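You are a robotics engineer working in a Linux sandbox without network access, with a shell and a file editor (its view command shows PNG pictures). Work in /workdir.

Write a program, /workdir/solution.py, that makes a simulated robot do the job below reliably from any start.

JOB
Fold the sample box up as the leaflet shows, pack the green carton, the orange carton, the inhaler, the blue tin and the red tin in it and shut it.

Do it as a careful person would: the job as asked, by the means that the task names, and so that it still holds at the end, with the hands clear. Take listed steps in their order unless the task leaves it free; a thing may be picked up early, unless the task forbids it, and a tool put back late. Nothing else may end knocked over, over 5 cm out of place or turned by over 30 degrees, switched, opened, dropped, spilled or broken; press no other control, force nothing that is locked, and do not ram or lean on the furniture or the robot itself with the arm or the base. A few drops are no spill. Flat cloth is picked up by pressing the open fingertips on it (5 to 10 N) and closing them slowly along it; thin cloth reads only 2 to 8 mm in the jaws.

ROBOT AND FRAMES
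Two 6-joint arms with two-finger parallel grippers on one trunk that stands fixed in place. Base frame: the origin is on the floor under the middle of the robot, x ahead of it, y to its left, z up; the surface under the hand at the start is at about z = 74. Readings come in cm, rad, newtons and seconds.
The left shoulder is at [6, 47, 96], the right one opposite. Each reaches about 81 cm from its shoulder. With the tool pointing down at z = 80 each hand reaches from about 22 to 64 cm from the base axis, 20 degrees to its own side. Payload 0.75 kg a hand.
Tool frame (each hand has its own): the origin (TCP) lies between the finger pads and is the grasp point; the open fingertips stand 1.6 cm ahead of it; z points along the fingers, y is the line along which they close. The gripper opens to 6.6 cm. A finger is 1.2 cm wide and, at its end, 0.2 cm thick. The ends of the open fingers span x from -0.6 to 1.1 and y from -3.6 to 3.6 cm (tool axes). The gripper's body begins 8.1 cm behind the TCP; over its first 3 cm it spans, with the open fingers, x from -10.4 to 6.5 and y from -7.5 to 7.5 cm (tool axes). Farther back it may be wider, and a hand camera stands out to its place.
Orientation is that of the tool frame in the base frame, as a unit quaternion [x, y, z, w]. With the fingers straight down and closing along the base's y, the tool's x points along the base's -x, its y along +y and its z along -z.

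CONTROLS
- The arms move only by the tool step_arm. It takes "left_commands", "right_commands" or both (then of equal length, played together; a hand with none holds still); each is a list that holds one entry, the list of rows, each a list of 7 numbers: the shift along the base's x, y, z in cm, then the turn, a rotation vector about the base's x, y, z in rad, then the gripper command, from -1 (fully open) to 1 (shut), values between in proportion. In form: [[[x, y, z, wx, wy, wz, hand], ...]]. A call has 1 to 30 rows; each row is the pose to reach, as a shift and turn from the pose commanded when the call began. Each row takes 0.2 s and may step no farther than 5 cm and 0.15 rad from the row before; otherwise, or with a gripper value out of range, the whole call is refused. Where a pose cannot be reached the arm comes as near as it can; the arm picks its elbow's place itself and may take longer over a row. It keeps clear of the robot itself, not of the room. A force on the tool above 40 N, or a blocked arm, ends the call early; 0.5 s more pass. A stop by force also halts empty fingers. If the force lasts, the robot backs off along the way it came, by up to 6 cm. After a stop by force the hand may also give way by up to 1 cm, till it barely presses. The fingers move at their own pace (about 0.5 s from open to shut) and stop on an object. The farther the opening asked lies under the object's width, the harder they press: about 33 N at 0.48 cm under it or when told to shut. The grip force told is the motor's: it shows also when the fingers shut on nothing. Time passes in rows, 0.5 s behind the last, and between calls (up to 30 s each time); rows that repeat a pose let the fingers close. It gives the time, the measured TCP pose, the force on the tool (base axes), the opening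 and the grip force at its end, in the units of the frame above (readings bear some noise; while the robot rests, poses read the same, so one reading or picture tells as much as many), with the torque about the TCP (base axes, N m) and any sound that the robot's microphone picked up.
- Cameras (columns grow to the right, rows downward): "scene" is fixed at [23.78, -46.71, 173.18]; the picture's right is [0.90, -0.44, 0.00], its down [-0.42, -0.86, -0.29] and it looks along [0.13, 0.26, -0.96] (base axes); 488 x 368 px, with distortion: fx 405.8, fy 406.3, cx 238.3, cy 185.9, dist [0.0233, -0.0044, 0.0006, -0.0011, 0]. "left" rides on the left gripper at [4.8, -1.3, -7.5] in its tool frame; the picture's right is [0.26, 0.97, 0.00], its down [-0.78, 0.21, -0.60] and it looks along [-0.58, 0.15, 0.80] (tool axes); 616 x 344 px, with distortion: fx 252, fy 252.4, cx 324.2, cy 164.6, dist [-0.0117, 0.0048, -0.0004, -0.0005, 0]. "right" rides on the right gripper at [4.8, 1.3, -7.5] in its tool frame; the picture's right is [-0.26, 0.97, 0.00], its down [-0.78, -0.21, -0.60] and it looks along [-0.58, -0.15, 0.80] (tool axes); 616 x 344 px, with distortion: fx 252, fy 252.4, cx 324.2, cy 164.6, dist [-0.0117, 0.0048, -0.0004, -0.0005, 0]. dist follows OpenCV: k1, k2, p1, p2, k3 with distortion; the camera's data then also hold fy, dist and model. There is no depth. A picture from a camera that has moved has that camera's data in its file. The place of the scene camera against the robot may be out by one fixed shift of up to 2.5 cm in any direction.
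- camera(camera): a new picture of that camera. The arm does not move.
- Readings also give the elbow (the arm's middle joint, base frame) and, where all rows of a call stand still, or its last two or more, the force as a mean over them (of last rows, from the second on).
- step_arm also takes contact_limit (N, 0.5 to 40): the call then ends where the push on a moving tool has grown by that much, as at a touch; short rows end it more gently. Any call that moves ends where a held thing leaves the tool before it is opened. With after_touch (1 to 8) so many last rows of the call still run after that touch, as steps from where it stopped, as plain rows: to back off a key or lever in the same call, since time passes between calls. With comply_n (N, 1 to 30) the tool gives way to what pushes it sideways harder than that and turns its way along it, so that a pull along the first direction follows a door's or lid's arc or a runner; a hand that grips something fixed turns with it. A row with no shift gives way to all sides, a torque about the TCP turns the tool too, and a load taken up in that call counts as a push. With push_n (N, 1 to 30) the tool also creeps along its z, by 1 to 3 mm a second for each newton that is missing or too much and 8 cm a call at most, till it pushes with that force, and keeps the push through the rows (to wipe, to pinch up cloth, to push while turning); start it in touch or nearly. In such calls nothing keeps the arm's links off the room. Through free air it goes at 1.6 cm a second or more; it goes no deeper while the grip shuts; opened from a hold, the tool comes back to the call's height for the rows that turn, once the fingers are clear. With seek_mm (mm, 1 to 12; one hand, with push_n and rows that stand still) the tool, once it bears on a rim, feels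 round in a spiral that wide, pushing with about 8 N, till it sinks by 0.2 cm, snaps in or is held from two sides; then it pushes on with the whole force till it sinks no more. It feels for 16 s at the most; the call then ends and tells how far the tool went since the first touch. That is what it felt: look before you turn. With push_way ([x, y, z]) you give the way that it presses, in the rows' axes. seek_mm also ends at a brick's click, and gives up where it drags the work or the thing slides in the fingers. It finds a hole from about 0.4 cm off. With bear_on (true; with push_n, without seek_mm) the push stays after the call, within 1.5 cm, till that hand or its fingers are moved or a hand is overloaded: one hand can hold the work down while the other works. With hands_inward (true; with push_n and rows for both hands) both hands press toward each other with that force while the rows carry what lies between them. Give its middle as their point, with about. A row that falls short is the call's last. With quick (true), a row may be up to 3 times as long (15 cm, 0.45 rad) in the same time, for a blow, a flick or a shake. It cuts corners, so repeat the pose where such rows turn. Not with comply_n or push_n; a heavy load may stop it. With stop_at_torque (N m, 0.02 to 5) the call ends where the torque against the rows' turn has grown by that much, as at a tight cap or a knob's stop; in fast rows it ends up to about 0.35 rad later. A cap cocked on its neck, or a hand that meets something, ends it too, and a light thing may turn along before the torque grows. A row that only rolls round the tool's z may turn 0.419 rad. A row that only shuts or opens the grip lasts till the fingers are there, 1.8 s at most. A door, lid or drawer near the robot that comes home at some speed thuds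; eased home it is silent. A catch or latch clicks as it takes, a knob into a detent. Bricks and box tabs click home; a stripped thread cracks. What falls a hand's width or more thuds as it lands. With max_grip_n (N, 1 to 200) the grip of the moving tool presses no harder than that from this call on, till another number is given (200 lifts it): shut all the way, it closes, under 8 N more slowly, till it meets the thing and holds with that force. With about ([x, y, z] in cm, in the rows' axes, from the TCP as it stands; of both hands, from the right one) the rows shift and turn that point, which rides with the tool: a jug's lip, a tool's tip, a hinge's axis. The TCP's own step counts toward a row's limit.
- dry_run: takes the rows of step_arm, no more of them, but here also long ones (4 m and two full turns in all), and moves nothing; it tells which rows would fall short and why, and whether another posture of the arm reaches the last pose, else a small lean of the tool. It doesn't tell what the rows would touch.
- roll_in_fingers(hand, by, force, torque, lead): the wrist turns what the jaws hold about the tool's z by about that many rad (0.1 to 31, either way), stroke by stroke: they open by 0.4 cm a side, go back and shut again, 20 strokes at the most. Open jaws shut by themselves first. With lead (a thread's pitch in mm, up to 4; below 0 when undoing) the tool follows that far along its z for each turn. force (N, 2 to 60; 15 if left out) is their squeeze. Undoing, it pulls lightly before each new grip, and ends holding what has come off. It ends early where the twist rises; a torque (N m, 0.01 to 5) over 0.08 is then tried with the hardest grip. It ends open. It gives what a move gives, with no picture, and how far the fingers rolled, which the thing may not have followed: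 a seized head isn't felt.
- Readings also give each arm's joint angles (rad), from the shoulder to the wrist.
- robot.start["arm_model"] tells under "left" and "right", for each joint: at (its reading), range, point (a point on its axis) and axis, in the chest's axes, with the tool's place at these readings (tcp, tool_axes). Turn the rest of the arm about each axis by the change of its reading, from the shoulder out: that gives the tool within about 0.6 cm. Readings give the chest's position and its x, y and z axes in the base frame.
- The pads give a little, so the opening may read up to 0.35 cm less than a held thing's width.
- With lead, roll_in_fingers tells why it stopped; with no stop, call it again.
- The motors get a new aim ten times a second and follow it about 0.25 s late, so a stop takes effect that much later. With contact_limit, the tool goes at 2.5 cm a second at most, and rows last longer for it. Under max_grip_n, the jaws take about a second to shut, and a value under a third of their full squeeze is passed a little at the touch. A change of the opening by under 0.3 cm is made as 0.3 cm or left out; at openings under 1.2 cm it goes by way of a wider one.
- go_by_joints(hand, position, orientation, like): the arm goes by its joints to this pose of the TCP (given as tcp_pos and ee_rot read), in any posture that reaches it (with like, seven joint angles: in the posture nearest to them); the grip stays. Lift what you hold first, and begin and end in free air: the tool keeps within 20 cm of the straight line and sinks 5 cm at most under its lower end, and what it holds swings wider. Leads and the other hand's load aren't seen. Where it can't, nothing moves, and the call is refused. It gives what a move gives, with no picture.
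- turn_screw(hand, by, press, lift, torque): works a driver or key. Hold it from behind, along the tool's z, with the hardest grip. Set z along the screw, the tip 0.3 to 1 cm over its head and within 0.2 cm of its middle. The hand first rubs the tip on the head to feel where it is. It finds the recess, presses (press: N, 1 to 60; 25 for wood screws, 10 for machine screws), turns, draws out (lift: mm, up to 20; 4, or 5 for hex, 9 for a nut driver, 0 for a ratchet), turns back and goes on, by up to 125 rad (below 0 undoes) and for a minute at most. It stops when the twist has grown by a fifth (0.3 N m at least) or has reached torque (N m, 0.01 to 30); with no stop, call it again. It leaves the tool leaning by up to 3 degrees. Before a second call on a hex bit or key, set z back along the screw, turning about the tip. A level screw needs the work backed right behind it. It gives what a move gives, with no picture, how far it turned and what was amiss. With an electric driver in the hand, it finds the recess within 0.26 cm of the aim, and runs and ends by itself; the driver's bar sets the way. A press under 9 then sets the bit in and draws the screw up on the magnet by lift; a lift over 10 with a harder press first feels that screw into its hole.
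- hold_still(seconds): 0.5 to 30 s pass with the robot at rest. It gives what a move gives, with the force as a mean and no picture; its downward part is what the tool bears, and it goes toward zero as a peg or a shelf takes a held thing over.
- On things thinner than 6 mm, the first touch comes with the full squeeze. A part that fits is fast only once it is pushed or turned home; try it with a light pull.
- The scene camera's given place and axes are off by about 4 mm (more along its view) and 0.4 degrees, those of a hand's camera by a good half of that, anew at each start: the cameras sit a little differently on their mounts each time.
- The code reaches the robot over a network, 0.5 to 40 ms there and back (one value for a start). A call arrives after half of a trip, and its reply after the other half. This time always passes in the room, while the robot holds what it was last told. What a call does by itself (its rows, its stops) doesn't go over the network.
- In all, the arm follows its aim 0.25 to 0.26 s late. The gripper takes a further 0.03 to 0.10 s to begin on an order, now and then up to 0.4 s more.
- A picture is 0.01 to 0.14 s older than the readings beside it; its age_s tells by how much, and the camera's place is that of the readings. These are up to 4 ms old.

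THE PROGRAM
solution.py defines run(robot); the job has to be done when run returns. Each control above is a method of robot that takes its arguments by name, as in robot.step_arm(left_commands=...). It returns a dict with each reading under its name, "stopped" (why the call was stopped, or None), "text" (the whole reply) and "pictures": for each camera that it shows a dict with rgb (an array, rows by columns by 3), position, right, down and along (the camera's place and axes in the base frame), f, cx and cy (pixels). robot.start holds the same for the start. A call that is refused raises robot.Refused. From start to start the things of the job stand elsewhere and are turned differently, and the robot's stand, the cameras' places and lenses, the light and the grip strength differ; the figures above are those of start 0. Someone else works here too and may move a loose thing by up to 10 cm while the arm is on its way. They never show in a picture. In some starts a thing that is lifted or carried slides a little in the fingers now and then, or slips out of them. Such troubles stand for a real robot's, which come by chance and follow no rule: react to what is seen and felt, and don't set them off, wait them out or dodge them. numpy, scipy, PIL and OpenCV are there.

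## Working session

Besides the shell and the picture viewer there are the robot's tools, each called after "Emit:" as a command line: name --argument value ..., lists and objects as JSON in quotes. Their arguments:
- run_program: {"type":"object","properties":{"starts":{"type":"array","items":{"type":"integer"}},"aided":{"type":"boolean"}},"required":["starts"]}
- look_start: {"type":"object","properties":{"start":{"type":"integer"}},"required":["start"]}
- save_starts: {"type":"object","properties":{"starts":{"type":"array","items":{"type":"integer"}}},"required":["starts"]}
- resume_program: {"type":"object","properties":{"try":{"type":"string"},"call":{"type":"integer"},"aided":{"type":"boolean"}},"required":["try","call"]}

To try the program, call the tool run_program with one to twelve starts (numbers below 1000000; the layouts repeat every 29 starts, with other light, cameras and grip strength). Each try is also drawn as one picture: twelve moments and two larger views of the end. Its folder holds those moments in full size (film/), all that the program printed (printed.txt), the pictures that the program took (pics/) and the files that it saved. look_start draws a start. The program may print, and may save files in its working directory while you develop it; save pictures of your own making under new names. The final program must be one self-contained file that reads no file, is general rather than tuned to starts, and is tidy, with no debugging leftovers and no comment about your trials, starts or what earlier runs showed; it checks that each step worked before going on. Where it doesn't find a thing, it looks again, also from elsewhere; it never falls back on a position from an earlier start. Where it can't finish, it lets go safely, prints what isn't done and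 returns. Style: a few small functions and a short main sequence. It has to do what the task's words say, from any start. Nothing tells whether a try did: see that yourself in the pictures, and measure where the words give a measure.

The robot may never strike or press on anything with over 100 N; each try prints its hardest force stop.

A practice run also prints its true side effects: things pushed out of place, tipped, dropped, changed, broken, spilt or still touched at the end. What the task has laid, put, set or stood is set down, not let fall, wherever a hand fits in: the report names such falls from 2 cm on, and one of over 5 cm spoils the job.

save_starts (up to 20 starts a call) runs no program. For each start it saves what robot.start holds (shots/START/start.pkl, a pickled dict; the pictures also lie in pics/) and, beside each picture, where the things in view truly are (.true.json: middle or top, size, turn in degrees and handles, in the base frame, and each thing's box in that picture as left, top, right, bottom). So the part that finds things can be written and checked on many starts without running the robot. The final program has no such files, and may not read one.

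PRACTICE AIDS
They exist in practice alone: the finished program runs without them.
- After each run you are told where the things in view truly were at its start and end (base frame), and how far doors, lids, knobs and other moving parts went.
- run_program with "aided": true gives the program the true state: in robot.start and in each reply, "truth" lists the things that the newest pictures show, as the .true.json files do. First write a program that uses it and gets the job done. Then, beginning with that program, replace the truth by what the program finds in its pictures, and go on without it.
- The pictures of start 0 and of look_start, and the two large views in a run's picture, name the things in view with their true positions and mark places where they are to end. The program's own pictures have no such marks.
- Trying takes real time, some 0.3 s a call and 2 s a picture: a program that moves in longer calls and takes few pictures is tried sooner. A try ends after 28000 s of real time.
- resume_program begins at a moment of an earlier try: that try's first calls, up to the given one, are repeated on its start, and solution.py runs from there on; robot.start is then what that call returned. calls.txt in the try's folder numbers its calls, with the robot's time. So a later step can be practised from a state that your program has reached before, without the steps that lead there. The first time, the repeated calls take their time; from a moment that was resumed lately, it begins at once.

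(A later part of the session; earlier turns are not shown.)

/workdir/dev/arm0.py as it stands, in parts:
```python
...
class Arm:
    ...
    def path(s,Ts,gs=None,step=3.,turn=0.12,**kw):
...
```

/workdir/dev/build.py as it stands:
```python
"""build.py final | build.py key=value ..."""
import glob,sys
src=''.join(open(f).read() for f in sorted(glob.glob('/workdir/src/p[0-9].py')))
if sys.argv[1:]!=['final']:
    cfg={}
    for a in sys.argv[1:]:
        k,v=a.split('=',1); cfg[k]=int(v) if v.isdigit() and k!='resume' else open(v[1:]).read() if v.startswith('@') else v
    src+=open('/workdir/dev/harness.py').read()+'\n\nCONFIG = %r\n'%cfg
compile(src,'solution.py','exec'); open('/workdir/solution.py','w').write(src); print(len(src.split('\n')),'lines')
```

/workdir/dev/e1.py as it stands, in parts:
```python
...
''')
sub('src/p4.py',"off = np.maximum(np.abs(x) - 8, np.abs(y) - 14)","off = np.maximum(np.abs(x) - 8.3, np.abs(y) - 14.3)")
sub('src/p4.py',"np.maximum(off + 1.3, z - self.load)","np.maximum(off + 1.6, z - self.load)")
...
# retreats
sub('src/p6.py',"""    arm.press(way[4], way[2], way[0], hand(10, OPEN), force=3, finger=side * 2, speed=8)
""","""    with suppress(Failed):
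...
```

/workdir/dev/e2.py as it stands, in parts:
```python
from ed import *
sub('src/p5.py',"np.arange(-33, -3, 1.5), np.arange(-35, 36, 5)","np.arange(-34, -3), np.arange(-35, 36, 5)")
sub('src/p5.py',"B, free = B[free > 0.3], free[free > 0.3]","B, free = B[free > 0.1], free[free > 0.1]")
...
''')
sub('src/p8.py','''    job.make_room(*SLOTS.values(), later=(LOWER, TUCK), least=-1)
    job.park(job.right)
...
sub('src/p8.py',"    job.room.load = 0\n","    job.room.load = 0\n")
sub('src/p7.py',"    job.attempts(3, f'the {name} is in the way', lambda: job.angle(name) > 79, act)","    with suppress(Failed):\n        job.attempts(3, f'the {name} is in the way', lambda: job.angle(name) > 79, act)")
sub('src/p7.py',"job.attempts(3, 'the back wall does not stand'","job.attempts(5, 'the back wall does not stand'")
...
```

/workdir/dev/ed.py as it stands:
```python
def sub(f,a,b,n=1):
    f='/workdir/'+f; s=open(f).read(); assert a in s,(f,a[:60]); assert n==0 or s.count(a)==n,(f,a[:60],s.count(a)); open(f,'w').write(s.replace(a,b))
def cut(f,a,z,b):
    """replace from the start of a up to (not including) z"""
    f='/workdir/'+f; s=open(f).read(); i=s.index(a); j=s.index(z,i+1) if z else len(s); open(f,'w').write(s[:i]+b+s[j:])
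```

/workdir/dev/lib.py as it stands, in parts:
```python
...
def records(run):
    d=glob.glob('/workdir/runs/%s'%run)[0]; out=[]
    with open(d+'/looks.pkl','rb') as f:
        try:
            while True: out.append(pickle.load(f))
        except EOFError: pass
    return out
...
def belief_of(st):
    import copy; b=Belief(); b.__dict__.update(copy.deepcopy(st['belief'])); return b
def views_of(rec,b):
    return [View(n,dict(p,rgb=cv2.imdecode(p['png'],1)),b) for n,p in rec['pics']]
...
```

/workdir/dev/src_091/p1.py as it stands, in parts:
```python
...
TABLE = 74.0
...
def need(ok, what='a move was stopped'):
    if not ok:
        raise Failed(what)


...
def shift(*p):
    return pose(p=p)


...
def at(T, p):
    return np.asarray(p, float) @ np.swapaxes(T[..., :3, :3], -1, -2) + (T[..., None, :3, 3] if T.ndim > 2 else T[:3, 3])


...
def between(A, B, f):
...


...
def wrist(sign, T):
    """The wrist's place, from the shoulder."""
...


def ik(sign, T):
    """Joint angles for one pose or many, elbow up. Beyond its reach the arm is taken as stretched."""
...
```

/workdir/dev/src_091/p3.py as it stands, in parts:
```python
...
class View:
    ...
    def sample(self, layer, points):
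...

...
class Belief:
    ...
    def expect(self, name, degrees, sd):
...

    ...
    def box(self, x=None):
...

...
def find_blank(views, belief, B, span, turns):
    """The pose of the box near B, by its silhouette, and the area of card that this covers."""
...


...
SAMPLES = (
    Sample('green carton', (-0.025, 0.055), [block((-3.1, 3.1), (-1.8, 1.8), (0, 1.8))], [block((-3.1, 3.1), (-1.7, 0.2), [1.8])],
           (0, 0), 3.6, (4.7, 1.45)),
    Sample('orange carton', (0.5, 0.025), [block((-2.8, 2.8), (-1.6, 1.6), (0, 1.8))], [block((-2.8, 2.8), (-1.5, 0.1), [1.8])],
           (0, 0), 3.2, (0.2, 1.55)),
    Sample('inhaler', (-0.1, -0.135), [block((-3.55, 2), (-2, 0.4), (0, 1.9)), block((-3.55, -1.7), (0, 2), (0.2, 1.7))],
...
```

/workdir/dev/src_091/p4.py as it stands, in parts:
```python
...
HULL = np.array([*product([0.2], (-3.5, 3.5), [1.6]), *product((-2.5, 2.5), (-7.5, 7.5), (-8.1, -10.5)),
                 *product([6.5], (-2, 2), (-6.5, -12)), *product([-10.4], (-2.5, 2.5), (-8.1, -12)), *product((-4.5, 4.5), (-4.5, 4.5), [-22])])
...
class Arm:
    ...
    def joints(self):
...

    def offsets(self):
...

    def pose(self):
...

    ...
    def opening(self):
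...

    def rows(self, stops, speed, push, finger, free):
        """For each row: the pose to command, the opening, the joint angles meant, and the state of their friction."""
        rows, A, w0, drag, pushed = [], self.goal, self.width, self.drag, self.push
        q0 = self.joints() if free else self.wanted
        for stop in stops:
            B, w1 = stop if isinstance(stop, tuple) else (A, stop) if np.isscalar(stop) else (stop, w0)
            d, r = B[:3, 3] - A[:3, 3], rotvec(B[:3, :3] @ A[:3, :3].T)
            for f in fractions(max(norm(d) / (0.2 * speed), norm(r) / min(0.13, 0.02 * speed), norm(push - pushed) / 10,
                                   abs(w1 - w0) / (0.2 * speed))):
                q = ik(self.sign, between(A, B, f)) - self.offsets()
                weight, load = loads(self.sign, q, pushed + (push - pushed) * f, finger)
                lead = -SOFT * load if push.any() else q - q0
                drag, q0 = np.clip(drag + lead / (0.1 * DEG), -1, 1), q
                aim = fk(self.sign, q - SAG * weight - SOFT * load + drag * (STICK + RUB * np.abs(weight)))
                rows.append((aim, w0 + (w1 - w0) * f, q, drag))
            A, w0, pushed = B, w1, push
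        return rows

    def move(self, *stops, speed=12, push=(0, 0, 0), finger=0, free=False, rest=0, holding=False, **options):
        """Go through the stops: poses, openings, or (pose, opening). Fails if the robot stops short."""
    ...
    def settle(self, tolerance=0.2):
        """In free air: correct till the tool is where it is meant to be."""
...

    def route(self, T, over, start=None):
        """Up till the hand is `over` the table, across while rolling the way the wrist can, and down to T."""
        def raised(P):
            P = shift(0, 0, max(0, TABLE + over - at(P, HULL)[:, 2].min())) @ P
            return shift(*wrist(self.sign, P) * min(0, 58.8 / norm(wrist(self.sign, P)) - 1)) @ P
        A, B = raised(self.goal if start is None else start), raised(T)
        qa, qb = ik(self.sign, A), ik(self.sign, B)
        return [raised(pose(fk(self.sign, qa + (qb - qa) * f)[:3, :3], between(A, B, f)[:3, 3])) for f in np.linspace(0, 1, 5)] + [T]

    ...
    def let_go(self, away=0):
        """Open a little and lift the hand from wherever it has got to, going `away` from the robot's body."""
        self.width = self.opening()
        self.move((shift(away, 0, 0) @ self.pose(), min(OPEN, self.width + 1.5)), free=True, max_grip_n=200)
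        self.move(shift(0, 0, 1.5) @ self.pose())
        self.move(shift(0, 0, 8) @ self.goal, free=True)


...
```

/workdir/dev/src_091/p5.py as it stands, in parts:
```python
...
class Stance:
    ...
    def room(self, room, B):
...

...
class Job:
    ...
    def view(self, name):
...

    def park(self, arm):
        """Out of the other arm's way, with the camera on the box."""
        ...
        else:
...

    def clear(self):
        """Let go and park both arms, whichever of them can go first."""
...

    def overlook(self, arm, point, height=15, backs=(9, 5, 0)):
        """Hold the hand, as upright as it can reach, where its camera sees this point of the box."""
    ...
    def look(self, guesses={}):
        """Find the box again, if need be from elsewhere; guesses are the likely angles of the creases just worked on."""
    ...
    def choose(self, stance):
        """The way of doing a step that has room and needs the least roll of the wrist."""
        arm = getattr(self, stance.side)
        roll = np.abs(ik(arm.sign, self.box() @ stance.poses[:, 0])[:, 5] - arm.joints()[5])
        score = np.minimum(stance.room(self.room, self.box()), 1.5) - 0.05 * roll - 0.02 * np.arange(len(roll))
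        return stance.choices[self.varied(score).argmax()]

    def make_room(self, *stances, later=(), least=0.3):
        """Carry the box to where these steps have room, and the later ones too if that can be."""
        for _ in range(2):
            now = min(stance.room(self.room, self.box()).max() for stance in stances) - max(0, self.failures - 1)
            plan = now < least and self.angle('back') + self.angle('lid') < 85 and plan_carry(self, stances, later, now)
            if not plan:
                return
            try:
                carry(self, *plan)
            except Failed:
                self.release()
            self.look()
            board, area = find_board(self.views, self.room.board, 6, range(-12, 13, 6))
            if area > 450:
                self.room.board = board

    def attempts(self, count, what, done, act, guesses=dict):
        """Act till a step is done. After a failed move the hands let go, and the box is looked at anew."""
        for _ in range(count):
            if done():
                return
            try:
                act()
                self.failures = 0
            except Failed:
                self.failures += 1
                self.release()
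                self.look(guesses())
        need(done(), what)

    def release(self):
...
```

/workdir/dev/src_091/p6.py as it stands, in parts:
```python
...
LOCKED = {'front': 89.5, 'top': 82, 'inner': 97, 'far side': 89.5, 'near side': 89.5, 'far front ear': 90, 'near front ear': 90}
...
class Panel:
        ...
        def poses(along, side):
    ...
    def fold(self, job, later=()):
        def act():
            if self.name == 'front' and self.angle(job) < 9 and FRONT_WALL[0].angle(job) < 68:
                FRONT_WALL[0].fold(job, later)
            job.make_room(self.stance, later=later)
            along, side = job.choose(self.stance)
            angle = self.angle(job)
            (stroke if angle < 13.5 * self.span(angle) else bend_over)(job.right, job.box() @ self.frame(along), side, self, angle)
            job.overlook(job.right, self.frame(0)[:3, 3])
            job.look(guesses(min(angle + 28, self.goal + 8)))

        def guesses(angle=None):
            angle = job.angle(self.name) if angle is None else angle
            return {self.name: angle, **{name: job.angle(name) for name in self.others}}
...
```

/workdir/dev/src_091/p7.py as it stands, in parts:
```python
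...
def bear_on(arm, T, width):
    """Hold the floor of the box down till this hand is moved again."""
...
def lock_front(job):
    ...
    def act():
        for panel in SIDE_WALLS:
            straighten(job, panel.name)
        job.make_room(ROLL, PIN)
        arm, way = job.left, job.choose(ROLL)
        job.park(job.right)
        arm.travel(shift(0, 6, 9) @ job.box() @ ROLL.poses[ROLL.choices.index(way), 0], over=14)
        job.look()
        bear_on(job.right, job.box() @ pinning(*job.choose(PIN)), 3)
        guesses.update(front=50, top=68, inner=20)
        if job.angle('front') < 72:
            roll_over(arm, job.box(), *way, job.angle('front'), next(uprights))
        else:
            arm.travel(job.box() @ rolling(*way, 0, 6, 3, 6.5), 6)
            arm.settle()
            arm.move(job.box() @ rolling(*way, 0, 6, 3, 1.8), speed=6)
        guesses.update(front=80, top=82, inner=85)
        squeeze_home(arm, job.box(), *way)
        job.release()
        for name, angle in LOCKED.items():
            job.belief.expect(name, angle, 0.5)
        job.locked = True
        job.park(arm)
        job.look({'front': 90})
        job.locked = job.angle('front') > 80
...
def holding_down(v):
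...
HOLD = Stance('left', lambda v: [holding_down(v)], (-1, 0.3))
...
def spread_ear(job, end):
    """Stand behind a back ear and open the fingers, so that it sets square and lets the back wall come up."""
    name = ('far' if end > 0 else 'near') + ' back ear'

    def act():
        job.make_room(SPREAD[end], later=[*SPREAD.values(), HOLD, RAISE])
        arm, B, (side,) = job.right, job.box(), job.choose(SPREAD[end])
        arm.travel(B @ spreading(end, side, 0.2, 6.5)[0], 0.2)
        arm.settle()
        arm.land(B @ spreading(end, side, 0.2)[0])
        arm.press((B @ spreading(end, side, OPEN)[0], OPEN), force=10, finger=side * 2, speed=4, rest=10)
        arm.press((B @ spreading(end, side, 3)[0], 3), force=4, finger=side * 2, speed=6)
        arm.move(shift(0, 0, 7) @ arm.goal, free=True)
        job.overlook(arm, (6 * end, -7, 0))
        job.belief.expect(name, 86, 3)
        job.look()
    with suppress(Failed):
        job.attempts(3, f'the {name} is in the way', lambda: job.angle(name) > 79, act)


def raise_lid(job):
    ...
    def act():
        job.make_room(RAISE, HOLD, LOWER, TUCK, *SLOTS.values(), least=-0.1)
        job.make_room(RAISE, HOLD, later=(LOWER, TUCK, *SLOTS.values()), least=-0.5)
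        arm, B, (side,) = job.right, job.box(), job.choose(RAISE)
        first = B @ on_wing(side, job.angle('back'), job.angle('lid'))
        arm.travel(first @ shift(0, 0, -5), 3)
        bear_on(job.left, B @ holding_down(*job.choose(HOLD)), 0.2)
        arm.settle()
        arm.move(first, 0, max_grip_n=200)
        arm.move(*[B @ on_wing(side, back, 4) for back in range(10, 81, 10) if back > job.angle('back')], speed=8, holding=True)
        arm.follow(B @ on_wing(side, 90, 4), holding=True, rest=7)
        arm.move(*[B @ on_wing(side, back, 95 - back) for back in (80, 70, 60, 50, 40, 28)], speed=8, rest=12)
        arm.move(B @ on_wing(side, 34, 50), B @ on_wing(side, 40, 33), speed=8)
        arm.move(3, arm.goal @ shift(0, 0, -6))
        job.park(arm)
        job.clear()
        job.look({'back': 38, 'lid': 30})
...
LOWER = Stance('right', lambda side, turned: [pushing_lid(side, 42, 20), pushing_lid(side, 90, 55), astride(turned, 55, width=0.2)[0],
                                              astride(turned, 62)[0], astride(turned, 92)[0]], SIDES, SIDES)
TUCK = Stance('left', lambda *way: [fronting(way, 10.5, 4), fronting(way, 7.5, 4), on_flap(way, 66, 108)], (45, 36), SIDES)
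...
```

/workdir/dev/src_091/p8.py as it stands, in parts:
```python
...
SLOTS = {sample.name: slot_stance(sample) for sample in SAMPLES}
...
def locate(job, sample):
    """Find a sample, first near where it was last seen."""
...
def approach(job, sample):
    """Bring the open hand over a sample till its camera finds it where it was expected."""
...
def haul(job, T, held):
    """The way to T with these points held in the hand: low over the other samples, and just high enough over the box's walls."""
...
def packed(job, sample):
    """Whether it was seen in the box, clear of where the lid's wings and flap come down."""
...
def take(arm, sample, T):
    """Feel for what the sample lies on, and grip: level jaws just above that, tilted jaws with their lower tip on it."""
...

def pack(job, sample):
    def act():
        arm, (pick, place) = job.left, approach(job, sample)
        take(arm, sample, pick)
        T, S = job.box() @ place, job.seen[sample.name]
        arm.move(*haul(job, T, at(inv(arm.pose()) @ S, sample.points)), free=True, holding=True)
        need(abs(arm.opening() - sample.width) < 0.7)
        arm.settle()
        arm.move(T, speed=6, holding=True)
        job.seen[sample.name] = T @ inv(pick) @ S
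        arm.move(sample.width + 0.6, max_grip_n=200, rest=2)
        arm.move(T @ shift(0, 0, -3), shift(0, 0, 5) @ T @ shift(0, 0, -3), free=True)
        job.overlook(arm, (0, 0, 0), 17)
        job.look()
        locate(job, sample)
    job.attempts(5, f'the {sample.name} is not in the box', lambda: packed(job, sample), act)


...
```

```bash
cd /workdir/dev; cat > t6.py <<'E'
from lib import *
for d in sorted(glob.glob('/workdir/runs/09*')):
    run=os.path.basename(d); out=[]
    for r in records(run):
        if r['kind']=='look' and r['after']['step']==5 and len(r['pics'])>=3:
            b=belief_of(r['before']); vs=views_of(r,b)[:3]; B=b.box()
            out.append('/'.join('%.1f'%norm((find_blank([vs[i] for i in sel],b,B,12,[0])[0]-B)[:2,3]) for sel in ([0],[0,1],[0,2],[0,1,2])))
    if out: print(run,' '.join(out[:7]))
E
python t6.py
```

```text
090_start59 0.0/0.0/0.0/0.0 0.0/0.2/0.0/0.2 0.0/0.4/0.2/0.2 0.0/0.0/0.0/0.0 0.0/0.0/0.0/0.0
090_start60 2.3/1.3/4.4/1.6 1.0/0.8/0.8/0.5 0.4/0.2/1.2/0.6 0.2/0.6/0.4/0.5 0.0/0.2/0.0/0.2 0.2/5.3/0.2/0.0 0.0/0.2/0.2/0.2
090_start62 0.0/0.0/0.0/0.0 0.4/0.6/0.6/0.6 0.0/0.5/0.2/0.5 0.0/0.0/0.0/0.0 0.0/0.0/0.0/0.0
090_start64 0.3/0.0/0.0/0.0 0.2/0.0/0.0/0.0 0.0/0.2/0.0/0.0 0.0/0.2/0.0/0.2 0.0/0.2/0.0/0.0
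090_start65 0.0/0.4/0.0/0.2 0.0/0.5/0.2/0.5 0.2/0.2/0.0/0.2 0.2/0.0/0.2/0.0 0.2/0.0/0.2/0.0
090_start66 0.0/0.5/0.0/0.2 0.2/0.4/0.2/0.4 0.2/0.4/0.4/0.2 0.2/0.2/0.4/0.2 0.0/0.2/0.4/0.2
090_start67 0.0/0.2/0.0/0.2 3.3/2.9/3.1/2.7 0.2/0.2/0.2/0.0 0.0/0.2/0.0/0.2 0.0/0.2/0.0/0.0 0.2/0.4/0.2/0.2 0.4/0.2/0.4/0.2
090_start68 0.0/0.2/0.2/0.2 0.0/0.0/0.2/0.2 0.0/0.4/0.0/0.4 0.2/0.2/0.4/0.2 0.0/0.2/0.0/0.2
090_start72 0.0/0.0/0.0/0.0 0.0/0.0/0.0/0.0 0.0/0.0/0.0/0.0 0.0/0.0/0.0/0.0 0.0/0.0/0.0/0.0
090_start82 0.0/0.0/0.4/0.0 0.4/0.4/0.0/0.2 0.4/0.4/0.0/0.0 0.4/0.2/0.0/0.2 0.2/0.2/0.0/0.0
090_start83 0.2/0.0/0.2/0.0 0.0/0.0/0.0/0.0 0.0/0.0/0.0/0.0 0.0/0.2/0.0/0.2 0.0/0.2/0.0/0.2
091_start108 0.5/0.5/0.8/0.5 0.2/0.2/0.0/0.0 0.2/0.2/0.0/0.2 0.2/0.2/0.0/0.2 0.0/0.2/0.0/0.0
091_start109 0.0/0.4/0.0/0.0 0.0/0.2/0.0/0.2 0.0/0.0/0.0/0.0 0.2/0.2/0.2/0.2 0.2/0.2/0.0/0.0
091_start137 0.0/0.0/0.0/0.0 0.0/0.0/0.0/0.0 0.0/0.2/0.0/0.0 0.0/0.2/0.0/0.0 0.0/0.0/0.0/0.0
091_start78 0.0/0.0/0.0/0.0 0.0/0.4/0.0/0.4 0.0/0.0/0.2/0.0 0.0/0.0/0.0/0.0 0.0/0.2/0.0/0.0 0.0/0.0/0.0/0.0
091_start81 0.2/0.0/0.0/0.0 0.0/0.4/0.2/0.4 0.2/0.2/0.2/0.2 0.4/0.2/0.2/0.2 0.4/0.2/0.0/0.2
091_start88 0.0/0.0/0.0/0.0 0.0/0.2/0.0/0.2 0.0/0.2/0.0/0.2 0.2/0.2/0.0/0.2 0.0/0.2/0.0/0.2
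091_start89 0.0/0.2/0.0/0.0 0.0/0.4/0.0/0.0 10.3/11.6/11.1/11.6 0.0/0.2/0.0/0.2 0.0/0.0/0.0/0.0 0.0/0.0/0.0/0.0 0.0/0.4/0.0/0.0
091_start94 0.2/0.0/0.0/0.0 0.0/0.2/0.2/0.2 0.2/0.2/0.0/0.0 0.2/0.0/0.0/0.0 0.2/0.2/0.0/0.0
091_start96 0.2/10.5/0.0/0.2 0.2/0.2/0.2/0.4 0.0/11.0/0.0/0.2 0.0/11.6/0.2/0.0 0.2/12.1/0.0/0.2
091_start99 0.0/0.2/0.0/0.2 0.2/0.2/0.4/0.2 0.0/0.2/0.4/0.2 0.2/0.2/0.4/0.2 0.0/0.2/0.2/0.4 0.2/0.2/0.4/0.2
```

```bash
cd /workdir; cp -r src dev/src_091run; cat dev/ed.py; cat > /tmp/e.py <<'E'
import sys; sys.path.insert(0,'/workdir/dev')
from ed import *
sub('src/p6.py',"""            job.look(guesses(min(angle + 28, self.goal + 8)))
""","""            job.look(guesses(min(angle + 28, self.goal + 8)))
            if self.angle(job) < min(angle + 9, 36):    # from above, a flat panel looks much like a low one
                job.belief.expect(self.name, 0, 3)
""")
sub('src/p7.py',"""        job.locked = True
        job.park(arm)
""","""        job.locked = True
        job.clear()
""")
sub('src/p7.py',"""        job.release()
        for name, angle in LOCKED.items():""","""        for name, angle in LOCKED.items():""")
sub('src/p5.py',"""        roll = np.abs(ik(arm.sign, self.box() @ stance.poses[:, 0])[:, 5] - arm.joints()[5])
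        score = np.minimum(stance.room(self.room, self.box()), 1.5) - 0.05 * roll - 0.02 * np.arange(len(roll))
""","""        low, high = (ik(arm.sign, shift(0, 0, z) @ self.box() @ stance.poses[:, 0])[:, 5] - arm.offsets()[5] for z in (0, 10))
        roll = np.abs(low - arm.joints()[5]) + 100 * np.clip(np.abs(high) - 2.9, 0, 0.2)
        score = np.minimum(stance.room(self.room, self.box()), 1.5) - 0.05 * roll - 0.02 * np.arange(len(roll))
""")
sub('src/p4.py',"""                q = ik(self.sign, between(A, B, f)) - self.offsets()
""","""                q = ik(self.sign, between(A, B, f)) - self.offsets()
                roll = q0[5] + (q[5] - q0[5] + np.pi) % (2 * np.pi) - np.pi
                q[5] = np.clip(roll, -3.03, 3.03) if abs(roll) < 3.3 else q[5]
""")
sub('src/p5.py',"""                self.look(guesses())
        need(done(), what)""","""                self.look(guesses())
        self.failures = 0
        need(done(), what)""")
sub('src/p5.py',"""        for _ in range(2):
            now = min(stance.room(self.room, self.box()).max() for stance in stances) - max(0, self.failures - 1)
""","""        for doubt in (max(0, self.failures - 1), 0):
            now = min(stance.room(self.room, self.box()).max() for stance in stances) - doubt
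""")
sub('src/p7.py',"""bear_on(job.left, B @ holding_down(*job.choose(HOLD)), 0.2)""","""bear_on(job.left, B @ shift(0.7 * min(job.failures, 2), 0, 0) @ holding_down(*job.choose(HOLD)), 0.2)""")
sub('src/p7.py',"""job.attempts(3, f'the {name} is in the way'""","""job.attempts(5, f'the {name} is in the way'""")
cut('src/p8.py',"def pack(job, sample):","    for _ in range(2):\n        for sample in SAMPLES:\n            pack(","""def set_down(job, sample, T, grip):
    \"\"\"Lower the sample, which is held by this grip, with the hand going to T, and let go of it.\"\"\"
    arm = job.left
    need(abs(arm.opening() - sample.width) < 0.7)
    arm.settle()
    arm.move(T, speed=6, holding=True)
    job.seen[sample.name] = T @ inv(grip)
    arm.move(sample.width + 0.6, max_grip_n=200, rest=2)
    arm.move(T @ shift(0, 0, -3), shift(0, 0, 5) @ T @ shift(0, 0, -3), free=True)


def bring_box(job):
    job.make_room(*SLOTS.values(), later=(LOWER, TUCK), least=-1)
    job.clear()


def pack(job, sample):
    \"\"\"Take a sample to its place in the box, or back again if the box has been moved meanwhile.\"\"\"
    def act():
        arm, (pick, place), B = job.left, approach(job, sample), job.box()
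        take(arm, sample, pick)
        S, taken = job.seen[sample.name], arm.goal
        held = at(inv(arm.pose()) @ S, sample.points)
        arm.move(*haul(job, B @ place, held), free=True, holding=True)
        moved = norm((find_blank([job.view('scene')], job.belief, B, 12, [0])[0] - B)[:2, 3]) > 2
        if moved:
            arm.move(*haul(job, taken, held), free=True, holding=True)
        set_down(job, sample, taken if moved else B @ place, inv(S) @ pick)
        job.overlook(arm, (0, 0, 0), 17)
        job.look()
        if moved:
            bring_box(job)
        locate(job, sample)
    job.attempts(5, f'the {sample.name} is not in the box', lambda: packed(job, sample), act)


def pack_all(job):
    bring_box(job)
    job.room.load = 0
""")
E
python /tmp/e.py; diff -r src dev/src_091run | grep -c '^[<>]'; sed -n '/^def pack_all/,$p' src/p8.py; cat dev/all.sh
```

```text
def sub(f,a,b,n=1):
    f='/workdir/'+f; s=open(f).read(); assert a in s,(f,a[:60]); assert n==0 or s.count(a)==n,(f,a[:60],s.count(a)); open(f,'w').write(s.replace(a,b))
def cut(f,a,z,b):
    """replace from the start of a up to (not including) z"""
    f='/workdir/'+f; s=open(f).read(); i=s.index(a); j=s.index(z,i+1) if z else len(s); open(f,'w').write(s[:i]+b+s[j:])
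58
def pack_all(job):
    bring_box(job)
    job.room.load = 0
    for _ in range(2):
        for sample in SAMPLES:
            pack(job, sample)
        for sample in SAMPLES:
            with suppress(Failed):
                locate(job, sample)
    need(all(packed(job, sample) for sample in SAMPLES), 'not all of the samples lie in the box')


cd /workdir
one() { python dev/mock2.py $1 x 2>&1 | grep -E "carry|tight|==|STOP|CRASH|Error|LIMIT" | sed -E 's/> carry //; s/== (s|fold the walls) [0-9]+//; s/== ([a-z]+).*/|\1/; s/np\.[a-z0-9]*//g; s/\.0( |\))/\1/g; s/  tight /T/; s/call [0-9]+ ([lr])[a-z]+ LIMIT .*\]/L\1/' | uniq | tr '\n' ' ' | sed "s/^/$1: /"; echo; }
export -f one
echo ${@:-$(seq 0 28)} | tr ' ' '\n' | xargs -P2 -I{} bash -c 'echo "$(one {})"' | sort -n
```

```bash
cd /workdir; python dev/build.py; (timeout 400 bash dev/all.sh 0 2 5 27 | cut -c1-700) ; cd dev; python s13.py 091 | cut -c1-250; python s11.py 091 | cut -c1-250
```

```text
1954 lines
0:  |lock (31 -14 -10) |crease (46 -16 -10) |raise (30 -12 -5) |pack CRASH Traceback (most recent call last): AttributeError: 'NoneType' object has no attribute 'card' 
2:  (44 -33 -5) |lock (30 -16 -15) |crease (37 -33 20) |raise (29 -14 20) (30 -15 25) T-0.6 HOLD (0.3,) |pack (29 -13 25) CRASH Traceback (most recent call last): AttributeError: 'NoneType' object has no attribute 'card' 
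5:  (41 -18 0) |lock (37 -10 0) |crease (40 -10 0) |raise (30 -12 -5) |pack CRASH Traceback (most recent call last): AttributeError: 'NoneType' object has no attribute 'card' 
27:  (41 -26 -5) (38 -22 -5) |lock (33 -12 -5) |crease (40 -10 0) |raise (30 -12 -5) |pack CRASH Traceback (most recent call last): AttributeError: 'NoneType' object has no attribute 'card' 
091 108 f54 t65 S83/78 E82/84 | UP(7.5 3.7) f88 t71 S84/78 E99/104 | z6.8 f88 V160 S84/78 E99/104 | z5.7 f87 V175 S84/86 E97/105 | z4.7 f86 V187 S84/92 E93/102 F27
091 109 f49 t64 S83/78 E81/78 | UP(7.3 2.1) f87 t88 S90/78 E89/90 | z2.9 f87 V215 S90/78 E89/90 F21
091 137 f35 t69 S78/79 E70/73 | UP(7.7 3.5) f87 t62 S78/75 E105/104 | z7.6 f87 V149 S78/75 E105/104 | z6.0 f90 V170 S78/85 E109/109 | z5.9 f91 V171 S78/85 E110/110 | z4.5 f84 V188 S78/91 E89/95 F23
091 78 f50 t67 S80/80 E79/79 | UP(7.5 4.5) f87 t69 S80/80 E103/103 | z7.3 f88 V158 S80/80 E104/104 | z6.4 f89 V168 S80/84 E105/106 | z4.6 f84 V188 S80/91 E98/97 F24
091 81 f48 t70 S78/76 E77/79 | UP(7.3 4.0) f91 t63 S78/78 E108/108 | z7.2 f91 V154 S78/78 E108/108 | z5.9 f88 V171 S78/85 E105/107 | z4.6 f85 V187 S78/91 E96/100 F26
091 85 f50 t63 S80/79 E79/79 | UP(7.5 4.0) f88 t64 S80/79 E101/102 | z7.1 f88 V157 S80/79 E101/102 | z6.0 f86 V171 S80/85 E100/102 | z5.9 f86 V173 S80/85 E99/102 | z4.6 f82 V188 S80/91 E90/95 F20
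091 86 f49 t66 S79/77 E78/79 | UP(7.4 3.7) f88 t70 S79/80 E104/105 | z6.9 f88 V159 S79/80 E104/105 | z5.7 f84 V175 S79/86 E99/102 | z4.8 f83 V187 S79/91 E94/98 F26
091 88 f50 t67 S80/79 E79/79 | UP(7.5 3.7) f87 t68 S80/79 E103/104 | z6.9 f87 V156 S80/79 E103/104 | z6.2 f90 V168 S80/83 E108/110 | z4.7 f84 V188 S80/92 E95/101 F20
091 89 f45 t68 S82/82 E79/79 | UP(7.4 1.7) f88 t96 S82/90 E90/90 | z2.3 f88 V226 S82/90 E90/90 F31
091 94 f48 t64 S81/76 E80/75 | UP(7.6 2.1) f87 t90 S83/91 E89/90 | z3.3 f87 V212 S83/91 E89/90 F22
091 96 f34 t68 S81/80 E74/72 | UP(7.5 4.0) f87 t67 S81/77 E103/106 | z7.1 f87 V157 S81/77 E103/106 | z5.8 f87 V175 S81/86 E100/106 | z4.8 f82 V188 S81/90 E89/92 F23
091 99 f54 t67 S78/78 E80/82 | UP(7.6 4.0) f87 t67 S78/79 E103/102 | z7.2 f87 V154 S78/79 E103/102 | z6.0 f87 V168 S78/83 E109/108 | z5.8 f87 V171 S78/84 E109/108 | z4.7 f87 V186 S78/92 E108/108 F28
091_start108 off 0.3 (7.9 10.7)90/61/69 (6.3 9.2)90/62/86 (5.3 7.7)90/62/115 (5.3 7.6)90/62/115 R90/63/118 (5.8 7.0)90/63/110 R90/68/111 (6.1 6.1)90/68/107 R90/74/107
091_start109 off 0.0 (7.6 10.2)90/60/73 (5.5 7.8)90/62/104 (5.3 7.8)89/62/108 R90/62/111 (5.7 6.8)90/61/100 R90/61/103 (5.9 6.1)90/62/101 R91/64/99 (8.1 6.3)90/66/72
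091_start109 off 0.0 (8.1 6.3)90/66/72 R90/68/65
091_start109 off 0.0 (7.6 9.9)90/61/66 (7.7 10.2)90/61/66 (6.2 8.9)89/62/85 (5.4 7.7)86/66/104 R86/70/105 (5.7 7.1)86/69/101 R88/72/103 (6.1 5.9)88/72/99 R88/77/96
091_start137 off 0.2 (7.7 10.9)90/62/66 (5.5 7.7)90/62/116 (5.3 7.8)90/62/119 R90/61/125 (5.6 7.0)90/61/119 R89/70/121 (6.0 6.0)89/70/116 R86/80/115 (7.2 7.6)87/80/93
091_start78 off 0.1 (7.7 10.6)90/63/69 (6.3 8.9)90/64/80 (5.4 7.8)89/66/108 R86/71/106 (5.6 6.9)87/70/105 R90/70/110 (5.9 6.1)90/70/107 R88/81/94 (7.1 7.6)88/81/94
091_start81 off -0.2 (7.8 10.7)90/64/69 (5.7 7.9)90/64/103 (5.6 7.7)90/65/107 R90/64/111 (5.8 6.9)90/63/109 R90/69/112 (6.1 5.9)90/69/109 R87/84/97 (7.1 7.7)87/84/92
091_start88 off -0.6 (7.7 10.5)90/64/69 (6.3 8.8)90/64/82 (5.4 7.7)90/64/111 R90/66/115 (5.7 6.9)90/65/109 R90/71/113 (6.0 6.1)90/70/109 R90/74/110 (7.0 7.9)90/74/98
091_start94 off -0.1 (7.7 10.4)90/62/72 (6.2 8.9)90/62/85 (5.4 7.9)90/62/108 R90/65/111 (5.7 6.9)90/64/107 R90/70/108 (6.2 5.9)90/70/102 R90/75/103 (7.1 7.8)90/75/98
091_start96 off 0.0 (7.6 10.7)90/63/65 (6.3 8.9)90/63/82 (5.4 7.8)90/64/108 R90/65/110 (5.7 6.8)90/64/108 R90/70/108 (6.1 6.0)90/70/104 R90/76/103 (7.2 7.6)90/76/98
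091_start99 off -0.3 (7.8 10.5)90/63/67 (6.1 9.0)90/63/82 (5.6 7.6)90/65/105 (5.5 7.6)89/65/107 R88/67/108 (5.7 7.1)89/66/104 R90/70/108 (6.1 6.1)90/70/104 R90/74/104
```

```bash
cd /workdir; for s in 108 137 88 96 94 99 109 78 81; do echo "-- $s"; grep -E "FAILED|   ! |OFF|again|tight" runs/091_start$s/log.txt | grep -v "heard: click\|left the tool" | cut -c1-170; grep -c "> take" runs/091_start$s/log.txt;  grep -c "> roll_over" runs/091_start$s/log.txt; done
```

```text
-- 108
   ! 99.2 row 15 (right hand): the force at 40 N  < move press stroke
   ! 250.4 row 3 (right hand): the force at 42 N  < move press bend_over
   ! 719.9 row 3 (left hand): the force at 40 N  < move travel park
5
1
-- 137
   ! 144.8 row 3 (right hand): the force at 45 N  < move press bend_over
   ! 234.2 row 3 (right hand): the force at 40 N  < move press bend_over
   ! 671.8 row 3 (left hand): the force at 40 N  < move let_go release
5
1
-- 88
   ! 157.7 row 3 (right hand): the force at 40 N  < move press bend_over
   ! 273.3 row 3 (right hand): the force at 43 N  < move press bend_over
5
1
-- 96
   ! 150.1 row 3 (right hand): the force at 43 N  < move press bend_over
   ! 926.2  right reach: row 25 (row 25: joint 6 at its end (1 is at the shoulder); short by 0.2 cm and 0.07 rad) < move travel act
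5
1
-- 94
  tight -0.4  (2.5, 1)
5
1
-- 99
   ! 145.7 row 3 (right hand): the force at 40 N  < move press bend_over
   ! 238.5 row 3 (right hand): the force at 42 N  < move press bend_over
6
1
-- 109
   ! 1098.9 row 3 (right hand): the force at 40 N  < move follow lower
  FAILED in tuck_flap a move was stopped
look 1117.8 (30.5 -6.8 -5.7) off (0.0 0.0 0.6) front=89 top=86(-4) inner=93(+4) back=49(-5) lid=37(+6) flap=66(+7) FS=89 FFE=90 FBE=88(-5) FW=90 NS=89 NFE=90 NBE=88 NW=93
5
1
-- 78
   ! 283.5 row 3 (right hand): the force at 43 N  < move press bend_over
   ! 284.6 row 4 (right hand): the force at 40 N  < move press bend_over
   ! 389.4 row 3 (right hand): the force at 40 N  < move press act
6
1
-- 81
   ! 153.7 row 3 (right hand): the force at 40 N  < move press bend_over
   ! 703.3 row 2 (left hand): the force at 40 N  < move travel park
5
1
```

```bash
cd /workdir; cat > /tmp/e.py <<'E'
import sys; sys.path.insert(0,'/workdir/dev')
from ed import *
sub('src/p4.py',"""    def route(self, T, over, start=None):
        \"\"\"Up till the hand is `over` the table, across while rolling the way the wrist can, and down to T.\"\"\"
        def raised(P):
            P = shift(0, 0, max(0, TABLE + over - at(P, HULL)[:, 2].min())) @ P
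            return shift(*wrist(self.sign, P) * min(0, 58.8 / norm(wrist(self.sign, P)) - 1)) @ P
        A, B = raised(self.goal if start is None else start), raised(T)
""","""    def lifted(self, T, by):
        \"\"\"The pose so much higher, and drawn in if that is beyond the arm's reach.\"\"\"
        T = shift(0, 0, by) @ T
        return shift(*wrist(self.sign, T) * min(0, 58.8 / norm(wrist(self.sign, T)) - 1)) @ T

    def route(self, T, over):
        \"\"\"Up till the hand is `over` the table, across while rolling the way the wrist can, and down to T.\"\"\"
        def raised(P):
            return self.lifted(P, max(0, TABLE + over - at(P, HULL)[:, 2].min()))
        A, B = raised(self.goal), raised(T)
""")
sub('src/p4.py',"self.move(shift(0, 0, 8) @ self.goal, free=True)","self.move(self.lifted(self.goal, 8), free=True)")
E
python /tmp/e.py; grep -n "route(" src/*.py dev/harness.py | cut -c1-140; grep -n "find_\|view" dev/mock2.py | cut -c1-200
```

```text
src/p4.py:160:    def route(self, T, over):
src/p4.py:169:        way = self.route(T, over)
src/p5.py:215:            way = np.array(arm.route(T, 8))
src/p8.py:105:    way = job.left.route(T, 4.4)[:-1]
35:        job.view=lambda name:None
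37:    G['_locate']=lc; G['find_board']=lambda *a:(None,0); G['state']=lambda job:None
```

```bash
cd /workdir; sed -i "37s/G\['state'\]/G['find_blank']=lambda v,b,B,*a:(B,999); G['state']/" dev/mock2.py; python dev/build.py; (timeout 400 bash dev/all.sh 0 27 | cut -c1-700); cp -r src dev/src_092
```

```text
1958 lines
0:  |lock (31 -14 -10) |crease (46 -16 -10) |raise (30 -12 -5) |pack |shut 
27:  (41 -26 -5) (38 -22 -5) |lock (33 -12 -5) |crease (40 -10 0) |raise (30 -12 -5) |pack |shut 
```

Emit:
run_program --starts '[58,61,63,69,71,73,74,75,76,77,84,118]' --aided true

```text
start 58: the program ran to its end; ended at 1217 s after 842 calls; force stops 1, the hardest at 40 N; side effects: none; picture: runs/092_start58/film.png
truly, at the start (base frame, cm): sample box middle [42.4, -26.6, 74.1], turned -174.0 degrees; green carton middle [42.2, 1.0, 75.8], turned -164.0 degrees; sample box inside top [42.4, -26.8, 74.3], turned -174.0 degrees; orange carton middle [40.4, 7.4, 75.8], turned -164.0 degrees; inhaler middle [38.0, 13.8, 75.8], turned -164.0 degrees; blue tin middle [40.1, 21.5, 75.8], turned -164.0 degrees; red tin middle [33.0, 19.4, 75.8], turned -164.0 degrees; sample board middle [39.2, 11.4, 74.4], turned -164.0 degrees; sample box right front ear middle [29.8, -18.2, 74.1], turned to -0.0 degrees (shut 90.0, open 0.0); sample box wall top middle [41.1, -14.3, 74.1], turned to -0.0 degrees (shut 90.0, open 0.0); sample box inner wall middle [40.8, -11.6, 74.1], turned to 0.0 degrees (shut 90.0, open 0.0); sample box front wall middle [41.4, -17.1, 74.1], turned to -0.0 degrees (shut 90.0, open 0.0); sample box right side middle [30.8, -27.9, 74.1], turned to 0.0 degrees (shut 90.0, open 0.0); sample box left front ear middle [52.9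, -15.7, 74.1], turned to -0.0 degrees (shut 90.0, open 0.0); sample box right back ear middle [31.9, -37.4, 74.1], turned to 0.0 degrees (shut 90.0, open 0.0); sample box left side middle [53.9, -25.4, 74.1], turned to 0.0 degrees (shut 90.0, open 0.0)
truly, at the end (base frame, cm): sample box middle [29.1, -10.9, 74.1], turned 173.0 degrees; sample box right lid wing middle [20.5, -10.4, 77.2], turned to 93.7 degrees (shut 90.0, open 0.0); sample box lid middle [29.0, -11.7, 79.0], turned to 92.6 degrees (shut 90.0, open 0.0); sample box right side middle [20.0, -9.9, 76.6], turned to 90.2 degrees (shut 90.0, open 0.0); sample box wall top middle [29.9, -4.1, 79.1], turned to 83.2 degrees (shut 90.0, open 0.0); sample box lid flap middle [29.8, -5.0, 77.0], turned to 87.1 degrees (shut 90.0, open 0.0); sample box inner wall middle [29.8, -4.5, 76.7], turned to 95.9 degrees (shut 90.0, open 0.0); sample box front wall middle [29.9, -3.8, 76.6], turned to 89.5 degrees (shut 90.0, open 0.0); sample box back wall middle [28.3, -18.2, 76.6], turned to 87.4 degrees (shut 90.0, open 0.0); sample box left side middle [38.2, -12.0, 76.6], turned to 89.7 degrees (shut 90.0, open 0.0); sample board middle [39.2, 11.4, 74.4], turned -164.0 degrees
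truly, parts that move: sample box right front ear turns from 90 (shut) to 0 (open) degrees: -0 at the start, -7.9 to 148 on the way, 89.6 at the end; sample box wall top turns from 90 (shut) to 0 (open) degrees: -0 at the start, -0 to 143.9 on the way, 83.2 at the end; sample box inner wall turns from 90 (shut) to 0 (open) degrees: 0 at the start, -1 to 108.4 on the way, 95.9 at the end; sample box front wall turns from 90 (shut) to 0 (open) degrees: -0 at the start, -7.5 to 103.9 on the way, 89.5 at the end; sample box right side turns from 90 (shut) to 0 (open) degrees: 0 at the start, 0 to 137.8 on the way, 90.2 at the end; sample box left front ear turns from 90 (shut) to 0 (open) degrees: -0 at the start, -20.7 to 148 on the way, 89.6 at the end; sample box right back ear turns from 90 (shut) to 0 (open) degrees: 0 at the start, -7.9 to 154.9 on the way, 89.4 at the end; sample box left side turns from 90 (shut) to 0 (open) degrees: 0 at the start, 0 to 143.6 on the way, 89.7 at the end

start 61: the program ran to its end; ended at 1248 s after 855 calls; force stops 1, the hardest at 40 N; side effects: none; picture: runs/092_start61/film.png
truly, at the start (base frame, cm): sample box middle [34.4, -15.5, 74.1], turned -159.0 degrees; green carton middle [39.2, 18.5, 75.8], turned 87.0 degrees; sample box inside top [34.5, -15.7, 74.3], turned -159.0 degrees; orange carton middle [45.8, 18.2, 75.8], turned 87.0 degrees; inhaler middle [52.7, 18.3, 75.8], turned 87.0 degrees; blue tin middle [59.2, 13.8, 75.8], turned 87.0 degrees; red tin middle [59.6, 21.2, 75.8], turned 87.0 degrees; sample box wall top middle [30.0, -3.9, 74.1], turned to -0.0 degrees (shut 90.0, open 0.0); sample box front wall middle [31.0, -6.5, 74.1], turned to -0.0 degrees (shut 90.0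, open 0.0); sample box inner wall middle [29.1, -1.4, 74.1], turned to 0.0 degrees (shut 90.0, open 0.0); sample box right front ear middle [20.1, -10.5, 74.1], turned to -0.0 degrees (shut 90.0, open 0.0); sample box left front ear middle [41.8, -2.3, 74.1], turned to -0.0 degrees (shut 90.0, open 0.0); sample box right side middle [23.5, -19.6, 74.1], turned to 0.0 degrees (shut 90.0, open 0.0); sample box left side middle [45.3, -11.4, 74.1], turned to 0.0 degrees (shut 90.0, open 0.0); sample box back wall middle [37.8, -24.6, 74.1], turned to -0.0 degrees (shut 90.0, open 0.0); sample board middle [50.0, 18.0, 74.4], turned 87.0 degrees
truly, at the end (base frame, cm): sample box inside top [30.2, -10.0, 74.3], turned -171.0 degrees; sample box right lid wing middle [21.7, -11.6, 77.1], turned to 91.2 degrees (shut 90.0, open 0.0); sample box lid middle [30.3, -10.5, 78.9], turned to 93.6 degrees (shut 90.0, open 0.0); sample box right side middle [21.1, -11.2, 76.6], turned to 89.5 degrees (shut 90.0, open 0.0); sample box wall top middle [29.2, -3.0, 79.1], turned to 82.6 degrees (shut 90.0, open 0.0); sample box lid flap middle [29.3, -3.8, 76.8], turned to 86.1 degrees (shut 90.0, open 0.0); sample box inner wall middle [29.2, -3.4, 76.7], turned to 96.5 degrees (shut 90.0, open 0.0); sample box back wall middle [31.3, -17.0, 76.6], turned to 87.5 degrees (shut 90.0, open 0.0); sample box front wall middle [29.1, -2.7, 76.6], turned to 89.5 degrees (shut 90.0, open 0.0); sample box left side middle [39.3, -8.4, 76.6], turned to 89.5 degrees (shut 90.0, open 0.0); sample board middle [50.0, 18.0, 74.4], turned 87.0 degrees
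truly, parts that move: sample box wall top turns from 90 (shut) to 0 (open) degrees: -0 at the start, -0.1 to 131.4 on the way, 82.6 at the end; sample box front wall turns from 90 (shut) to 0 (open) degrees: -0 at the start, -8.1 to 96 on the way, 89.5 at the end; sample box inner wall turns from 90 (shut) to 0 (open) degrees: 0 at the start, -1.3 to 108.2 on the way, 96.5 at the end; sample box right front ear turns from 90 (shut) to 0 (open) degrees: -0 at the start, -5 to 128.2 on the way, 89.6 at the end; sample box left front ear turns from 90 (shut) to 0 (open) degrees: -0 at the start, -11.6 to 116.9 on the way, 89.6 at the end; sample box right side turns from 90 (shut) to 0 (open) degrees: 0 at the start, 0 to 137.5 on the way, 89.5 at the end; sample box left side turns from 90 (shut) to 0 (open) degrees: 0 at the start, 0 to 140 on the way, 89.5 at the end; sample box back wall turns from 90 (shut) to 0 (open) degrees: -0 at the start, -3.1 to 90.5 on the way, 87.5 at the end

start 63: the program ran to its end; ended at 1138 s after 772 calls; force stops 1, the hardest at 40 N; side effects: none; picture: runs/092_start63/film.png
truly, at the start (base frame, cm): sample box middle [37.1, -15.0, 74.1], turned -174.0 degrees; green carton middle [53.1, 24.6, 75.8], turned -61.0 degrees; sample box inside top [37.1, -15.2, 74.3], turned -174.0 degrees; orange carton middle [47.3, 21.4, 75.8], turned -61.0 degrees; inhaler middle [41.5, 17.7, 75.8], turned -61.0 degrees; blue tin middle [33.6, 18.1, 75.8], turned -61.0 degrees; red tin middle [37.1, 11.6, 75.8], turned -61.0 degrees; sample box front wall middle [36.0, -5.5, 74.1], turned to -0.0 degrees (shut 90.0, open 0.0); sample box wall top middle [35.7, -2.7, 74.1], turned to -0.0 degrees (shut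 90.0, open 0.0); sample box right front ear middle [24.5, -6.6, 74.1], turned to -0.0 degrees (shut 90.0, open 0.0); sample box right side middle [25.5, -16.3, 74.1], turned to 0.0 degrees (shut 90.0, open 0.0); sample box inner wall middle [35.4, 0.0, 74.1], turned to 0.0 degrees (shut 90.0, open 0.0); sample box back wall middle [38.2, -24.6, 74.1], turned to -0.0 degrees (shut 90.0, open 0.0); sample box left front ear middle [47.5, -4.1, 74.1], turned to -0.0 degrees (shut 90.0, open 0.0); sample box left side middle [48.6, -13.7, 74.1], turned to 0.0 degrees (shut 90.0, open 0.0); sample box right back ear middle [26.6, -25.8, 74.1], turned to 0.0 degrees (shut 90.0, open 0.0)
truly, at the end (base frame, cm): sample box middle [29.7, -11.3, 74.1], turned 173.0 degrees; sample box right lid wing middle [21.1, -10.7, 77.2], turned to 92.3 degrees (shut 90.0, open 0.0); sample box lid middle [29.6, -12.0, 79.1], turned to 92.3 degrees (shut 90.0, open 0.0); sample box right side middle [20.6, -10.3, 76.6], turned to 89.5 degrees (shut 90.0, open 0.0); sample box wall top middle [30.5, -4.5, 79.1], turned to 82.2 degrees (shut 90.0, open 0.0); sample box lid flap middle [30.4, -5.3, 77.1], turned to 87.3 degrees (shut 90.0, open 0.0); sample box inner wall middle [30.4, -4.9, 76.7], turned to 96.9 degrees (shut 90.0, open 0.0); sample box front wall middle [30.5, -4.2, 76.6], turned to 89.5 degrees (shut 90.0, open 0.0); sample box back wall middle [28.9, -18.5, 76.6], turned to 87.4 degrees (shut 90.0, open 0.0); sample box left side middle [38.8, -12.4, 76.6], turned to 89.5 degrees (shut 90.0, open 0.0); sample board middle [43.6, 19.4, 74.4], turned -61.0 degrees
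truly, parts that move: sample box front wall turns from 90 (shut) to 0 (open) degrees: -0 at the start, -1.6 to 93.2 on the way, 89.5 at the end; sample box wall top turns from 90 (shut) to 0 (open) degrees: -0 at the start, -0 to 146.8 on the way, 82.2 at the end; sample box right front ear turns from 90 (shut) to 0 (open) degrees: -0 at the start, -7.5 to 127.7 on the way, 89.6 at the end; sample box right side turns from 90 (shut) to 0 (open) degrees: 0 at the start, -0.1 to 138.9 on the way, 89.5 at the end; sample box inner wall turns from 90 (shut) to 0 (open) degrees: 0 at the start, -2.8 to 108.7 on the way, 96.9 at the end; sample box back wall turns from 90 (shut) to 0 (open) degrees: -0 at the start, -1.7 to 90.5 on the way, 87.4 at the end; sample box left front ear turns from 90 (shut) to 0 (open) degrees: -0 at the start, -23.6 to 118.3 on the way, 89.6 at the end; sample box left side turns from 90 (shut) to 0 (open) degrees: 0 at the start, 0 to 144.6 on the way, 89.5 at the end

start 69: the program ran to its end; ended at 1285 s after 871 calls; force stops 2, the hardest at 43 N; side effects: none; picture: runs/092_start69/film.png
truly, at the start (base frame, cm): sample box middle [34.5, -22.2, 74.1], turned 173.0 degrees; green carton middle [36.8, 26.6, 75.8], turned 10.0 degrees; sample box inside top [34.5, -22.4, 74.3], turned 173.0 degrees; orange carton middle [37.9, 20.1, 75.8], turned 10.0 degrees; inhaler middle [39.5, 13.5, 75.8], turned 10.0 degrees; blue tin middle [36.6, 6.1, 75.8], turned 10.0 degrees; red tin middle [43.9, 7.3, 75.8], turned 10.0 degrees; sample box front wall middle [35.7, -12.7, 74.1], turned to -0.0 degrees (shut 90.0, open 0.0); sample box wall top middle [36.0, -9.9, 74.1], turned to -0.0 degrees (shut 90.0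, open 0.0); sample box left front ear middle [47.2, -14.0, 74.1], turned to -0.0 degrees (shut 90.0, open 0.0); sample box inner wall middle [36.3, -7.2, 74.1], turned to 0.0 degrees (shut 90.0, open 0.0); sample box left side middle [46.0, -23.6, 74.1], turned to 0.0 degrees (shut 90.0, open 0.0); sample box right front ear middle [24.2, -11.1, 74.1], turned to -0.0 degrees (shut 90.0, open 0.0); sample box right side middle [23.0, -20.8, 74.1], turned to 0.0 degrees (shut 90.0, open 0.0); sample box back wall middle [33.3, -31.8, 74.1], turned to -0.0 degrees (shut 90.0, open 0.0); sample board middle [38.6, 16.0, 74.4], turned 10.0 degrees
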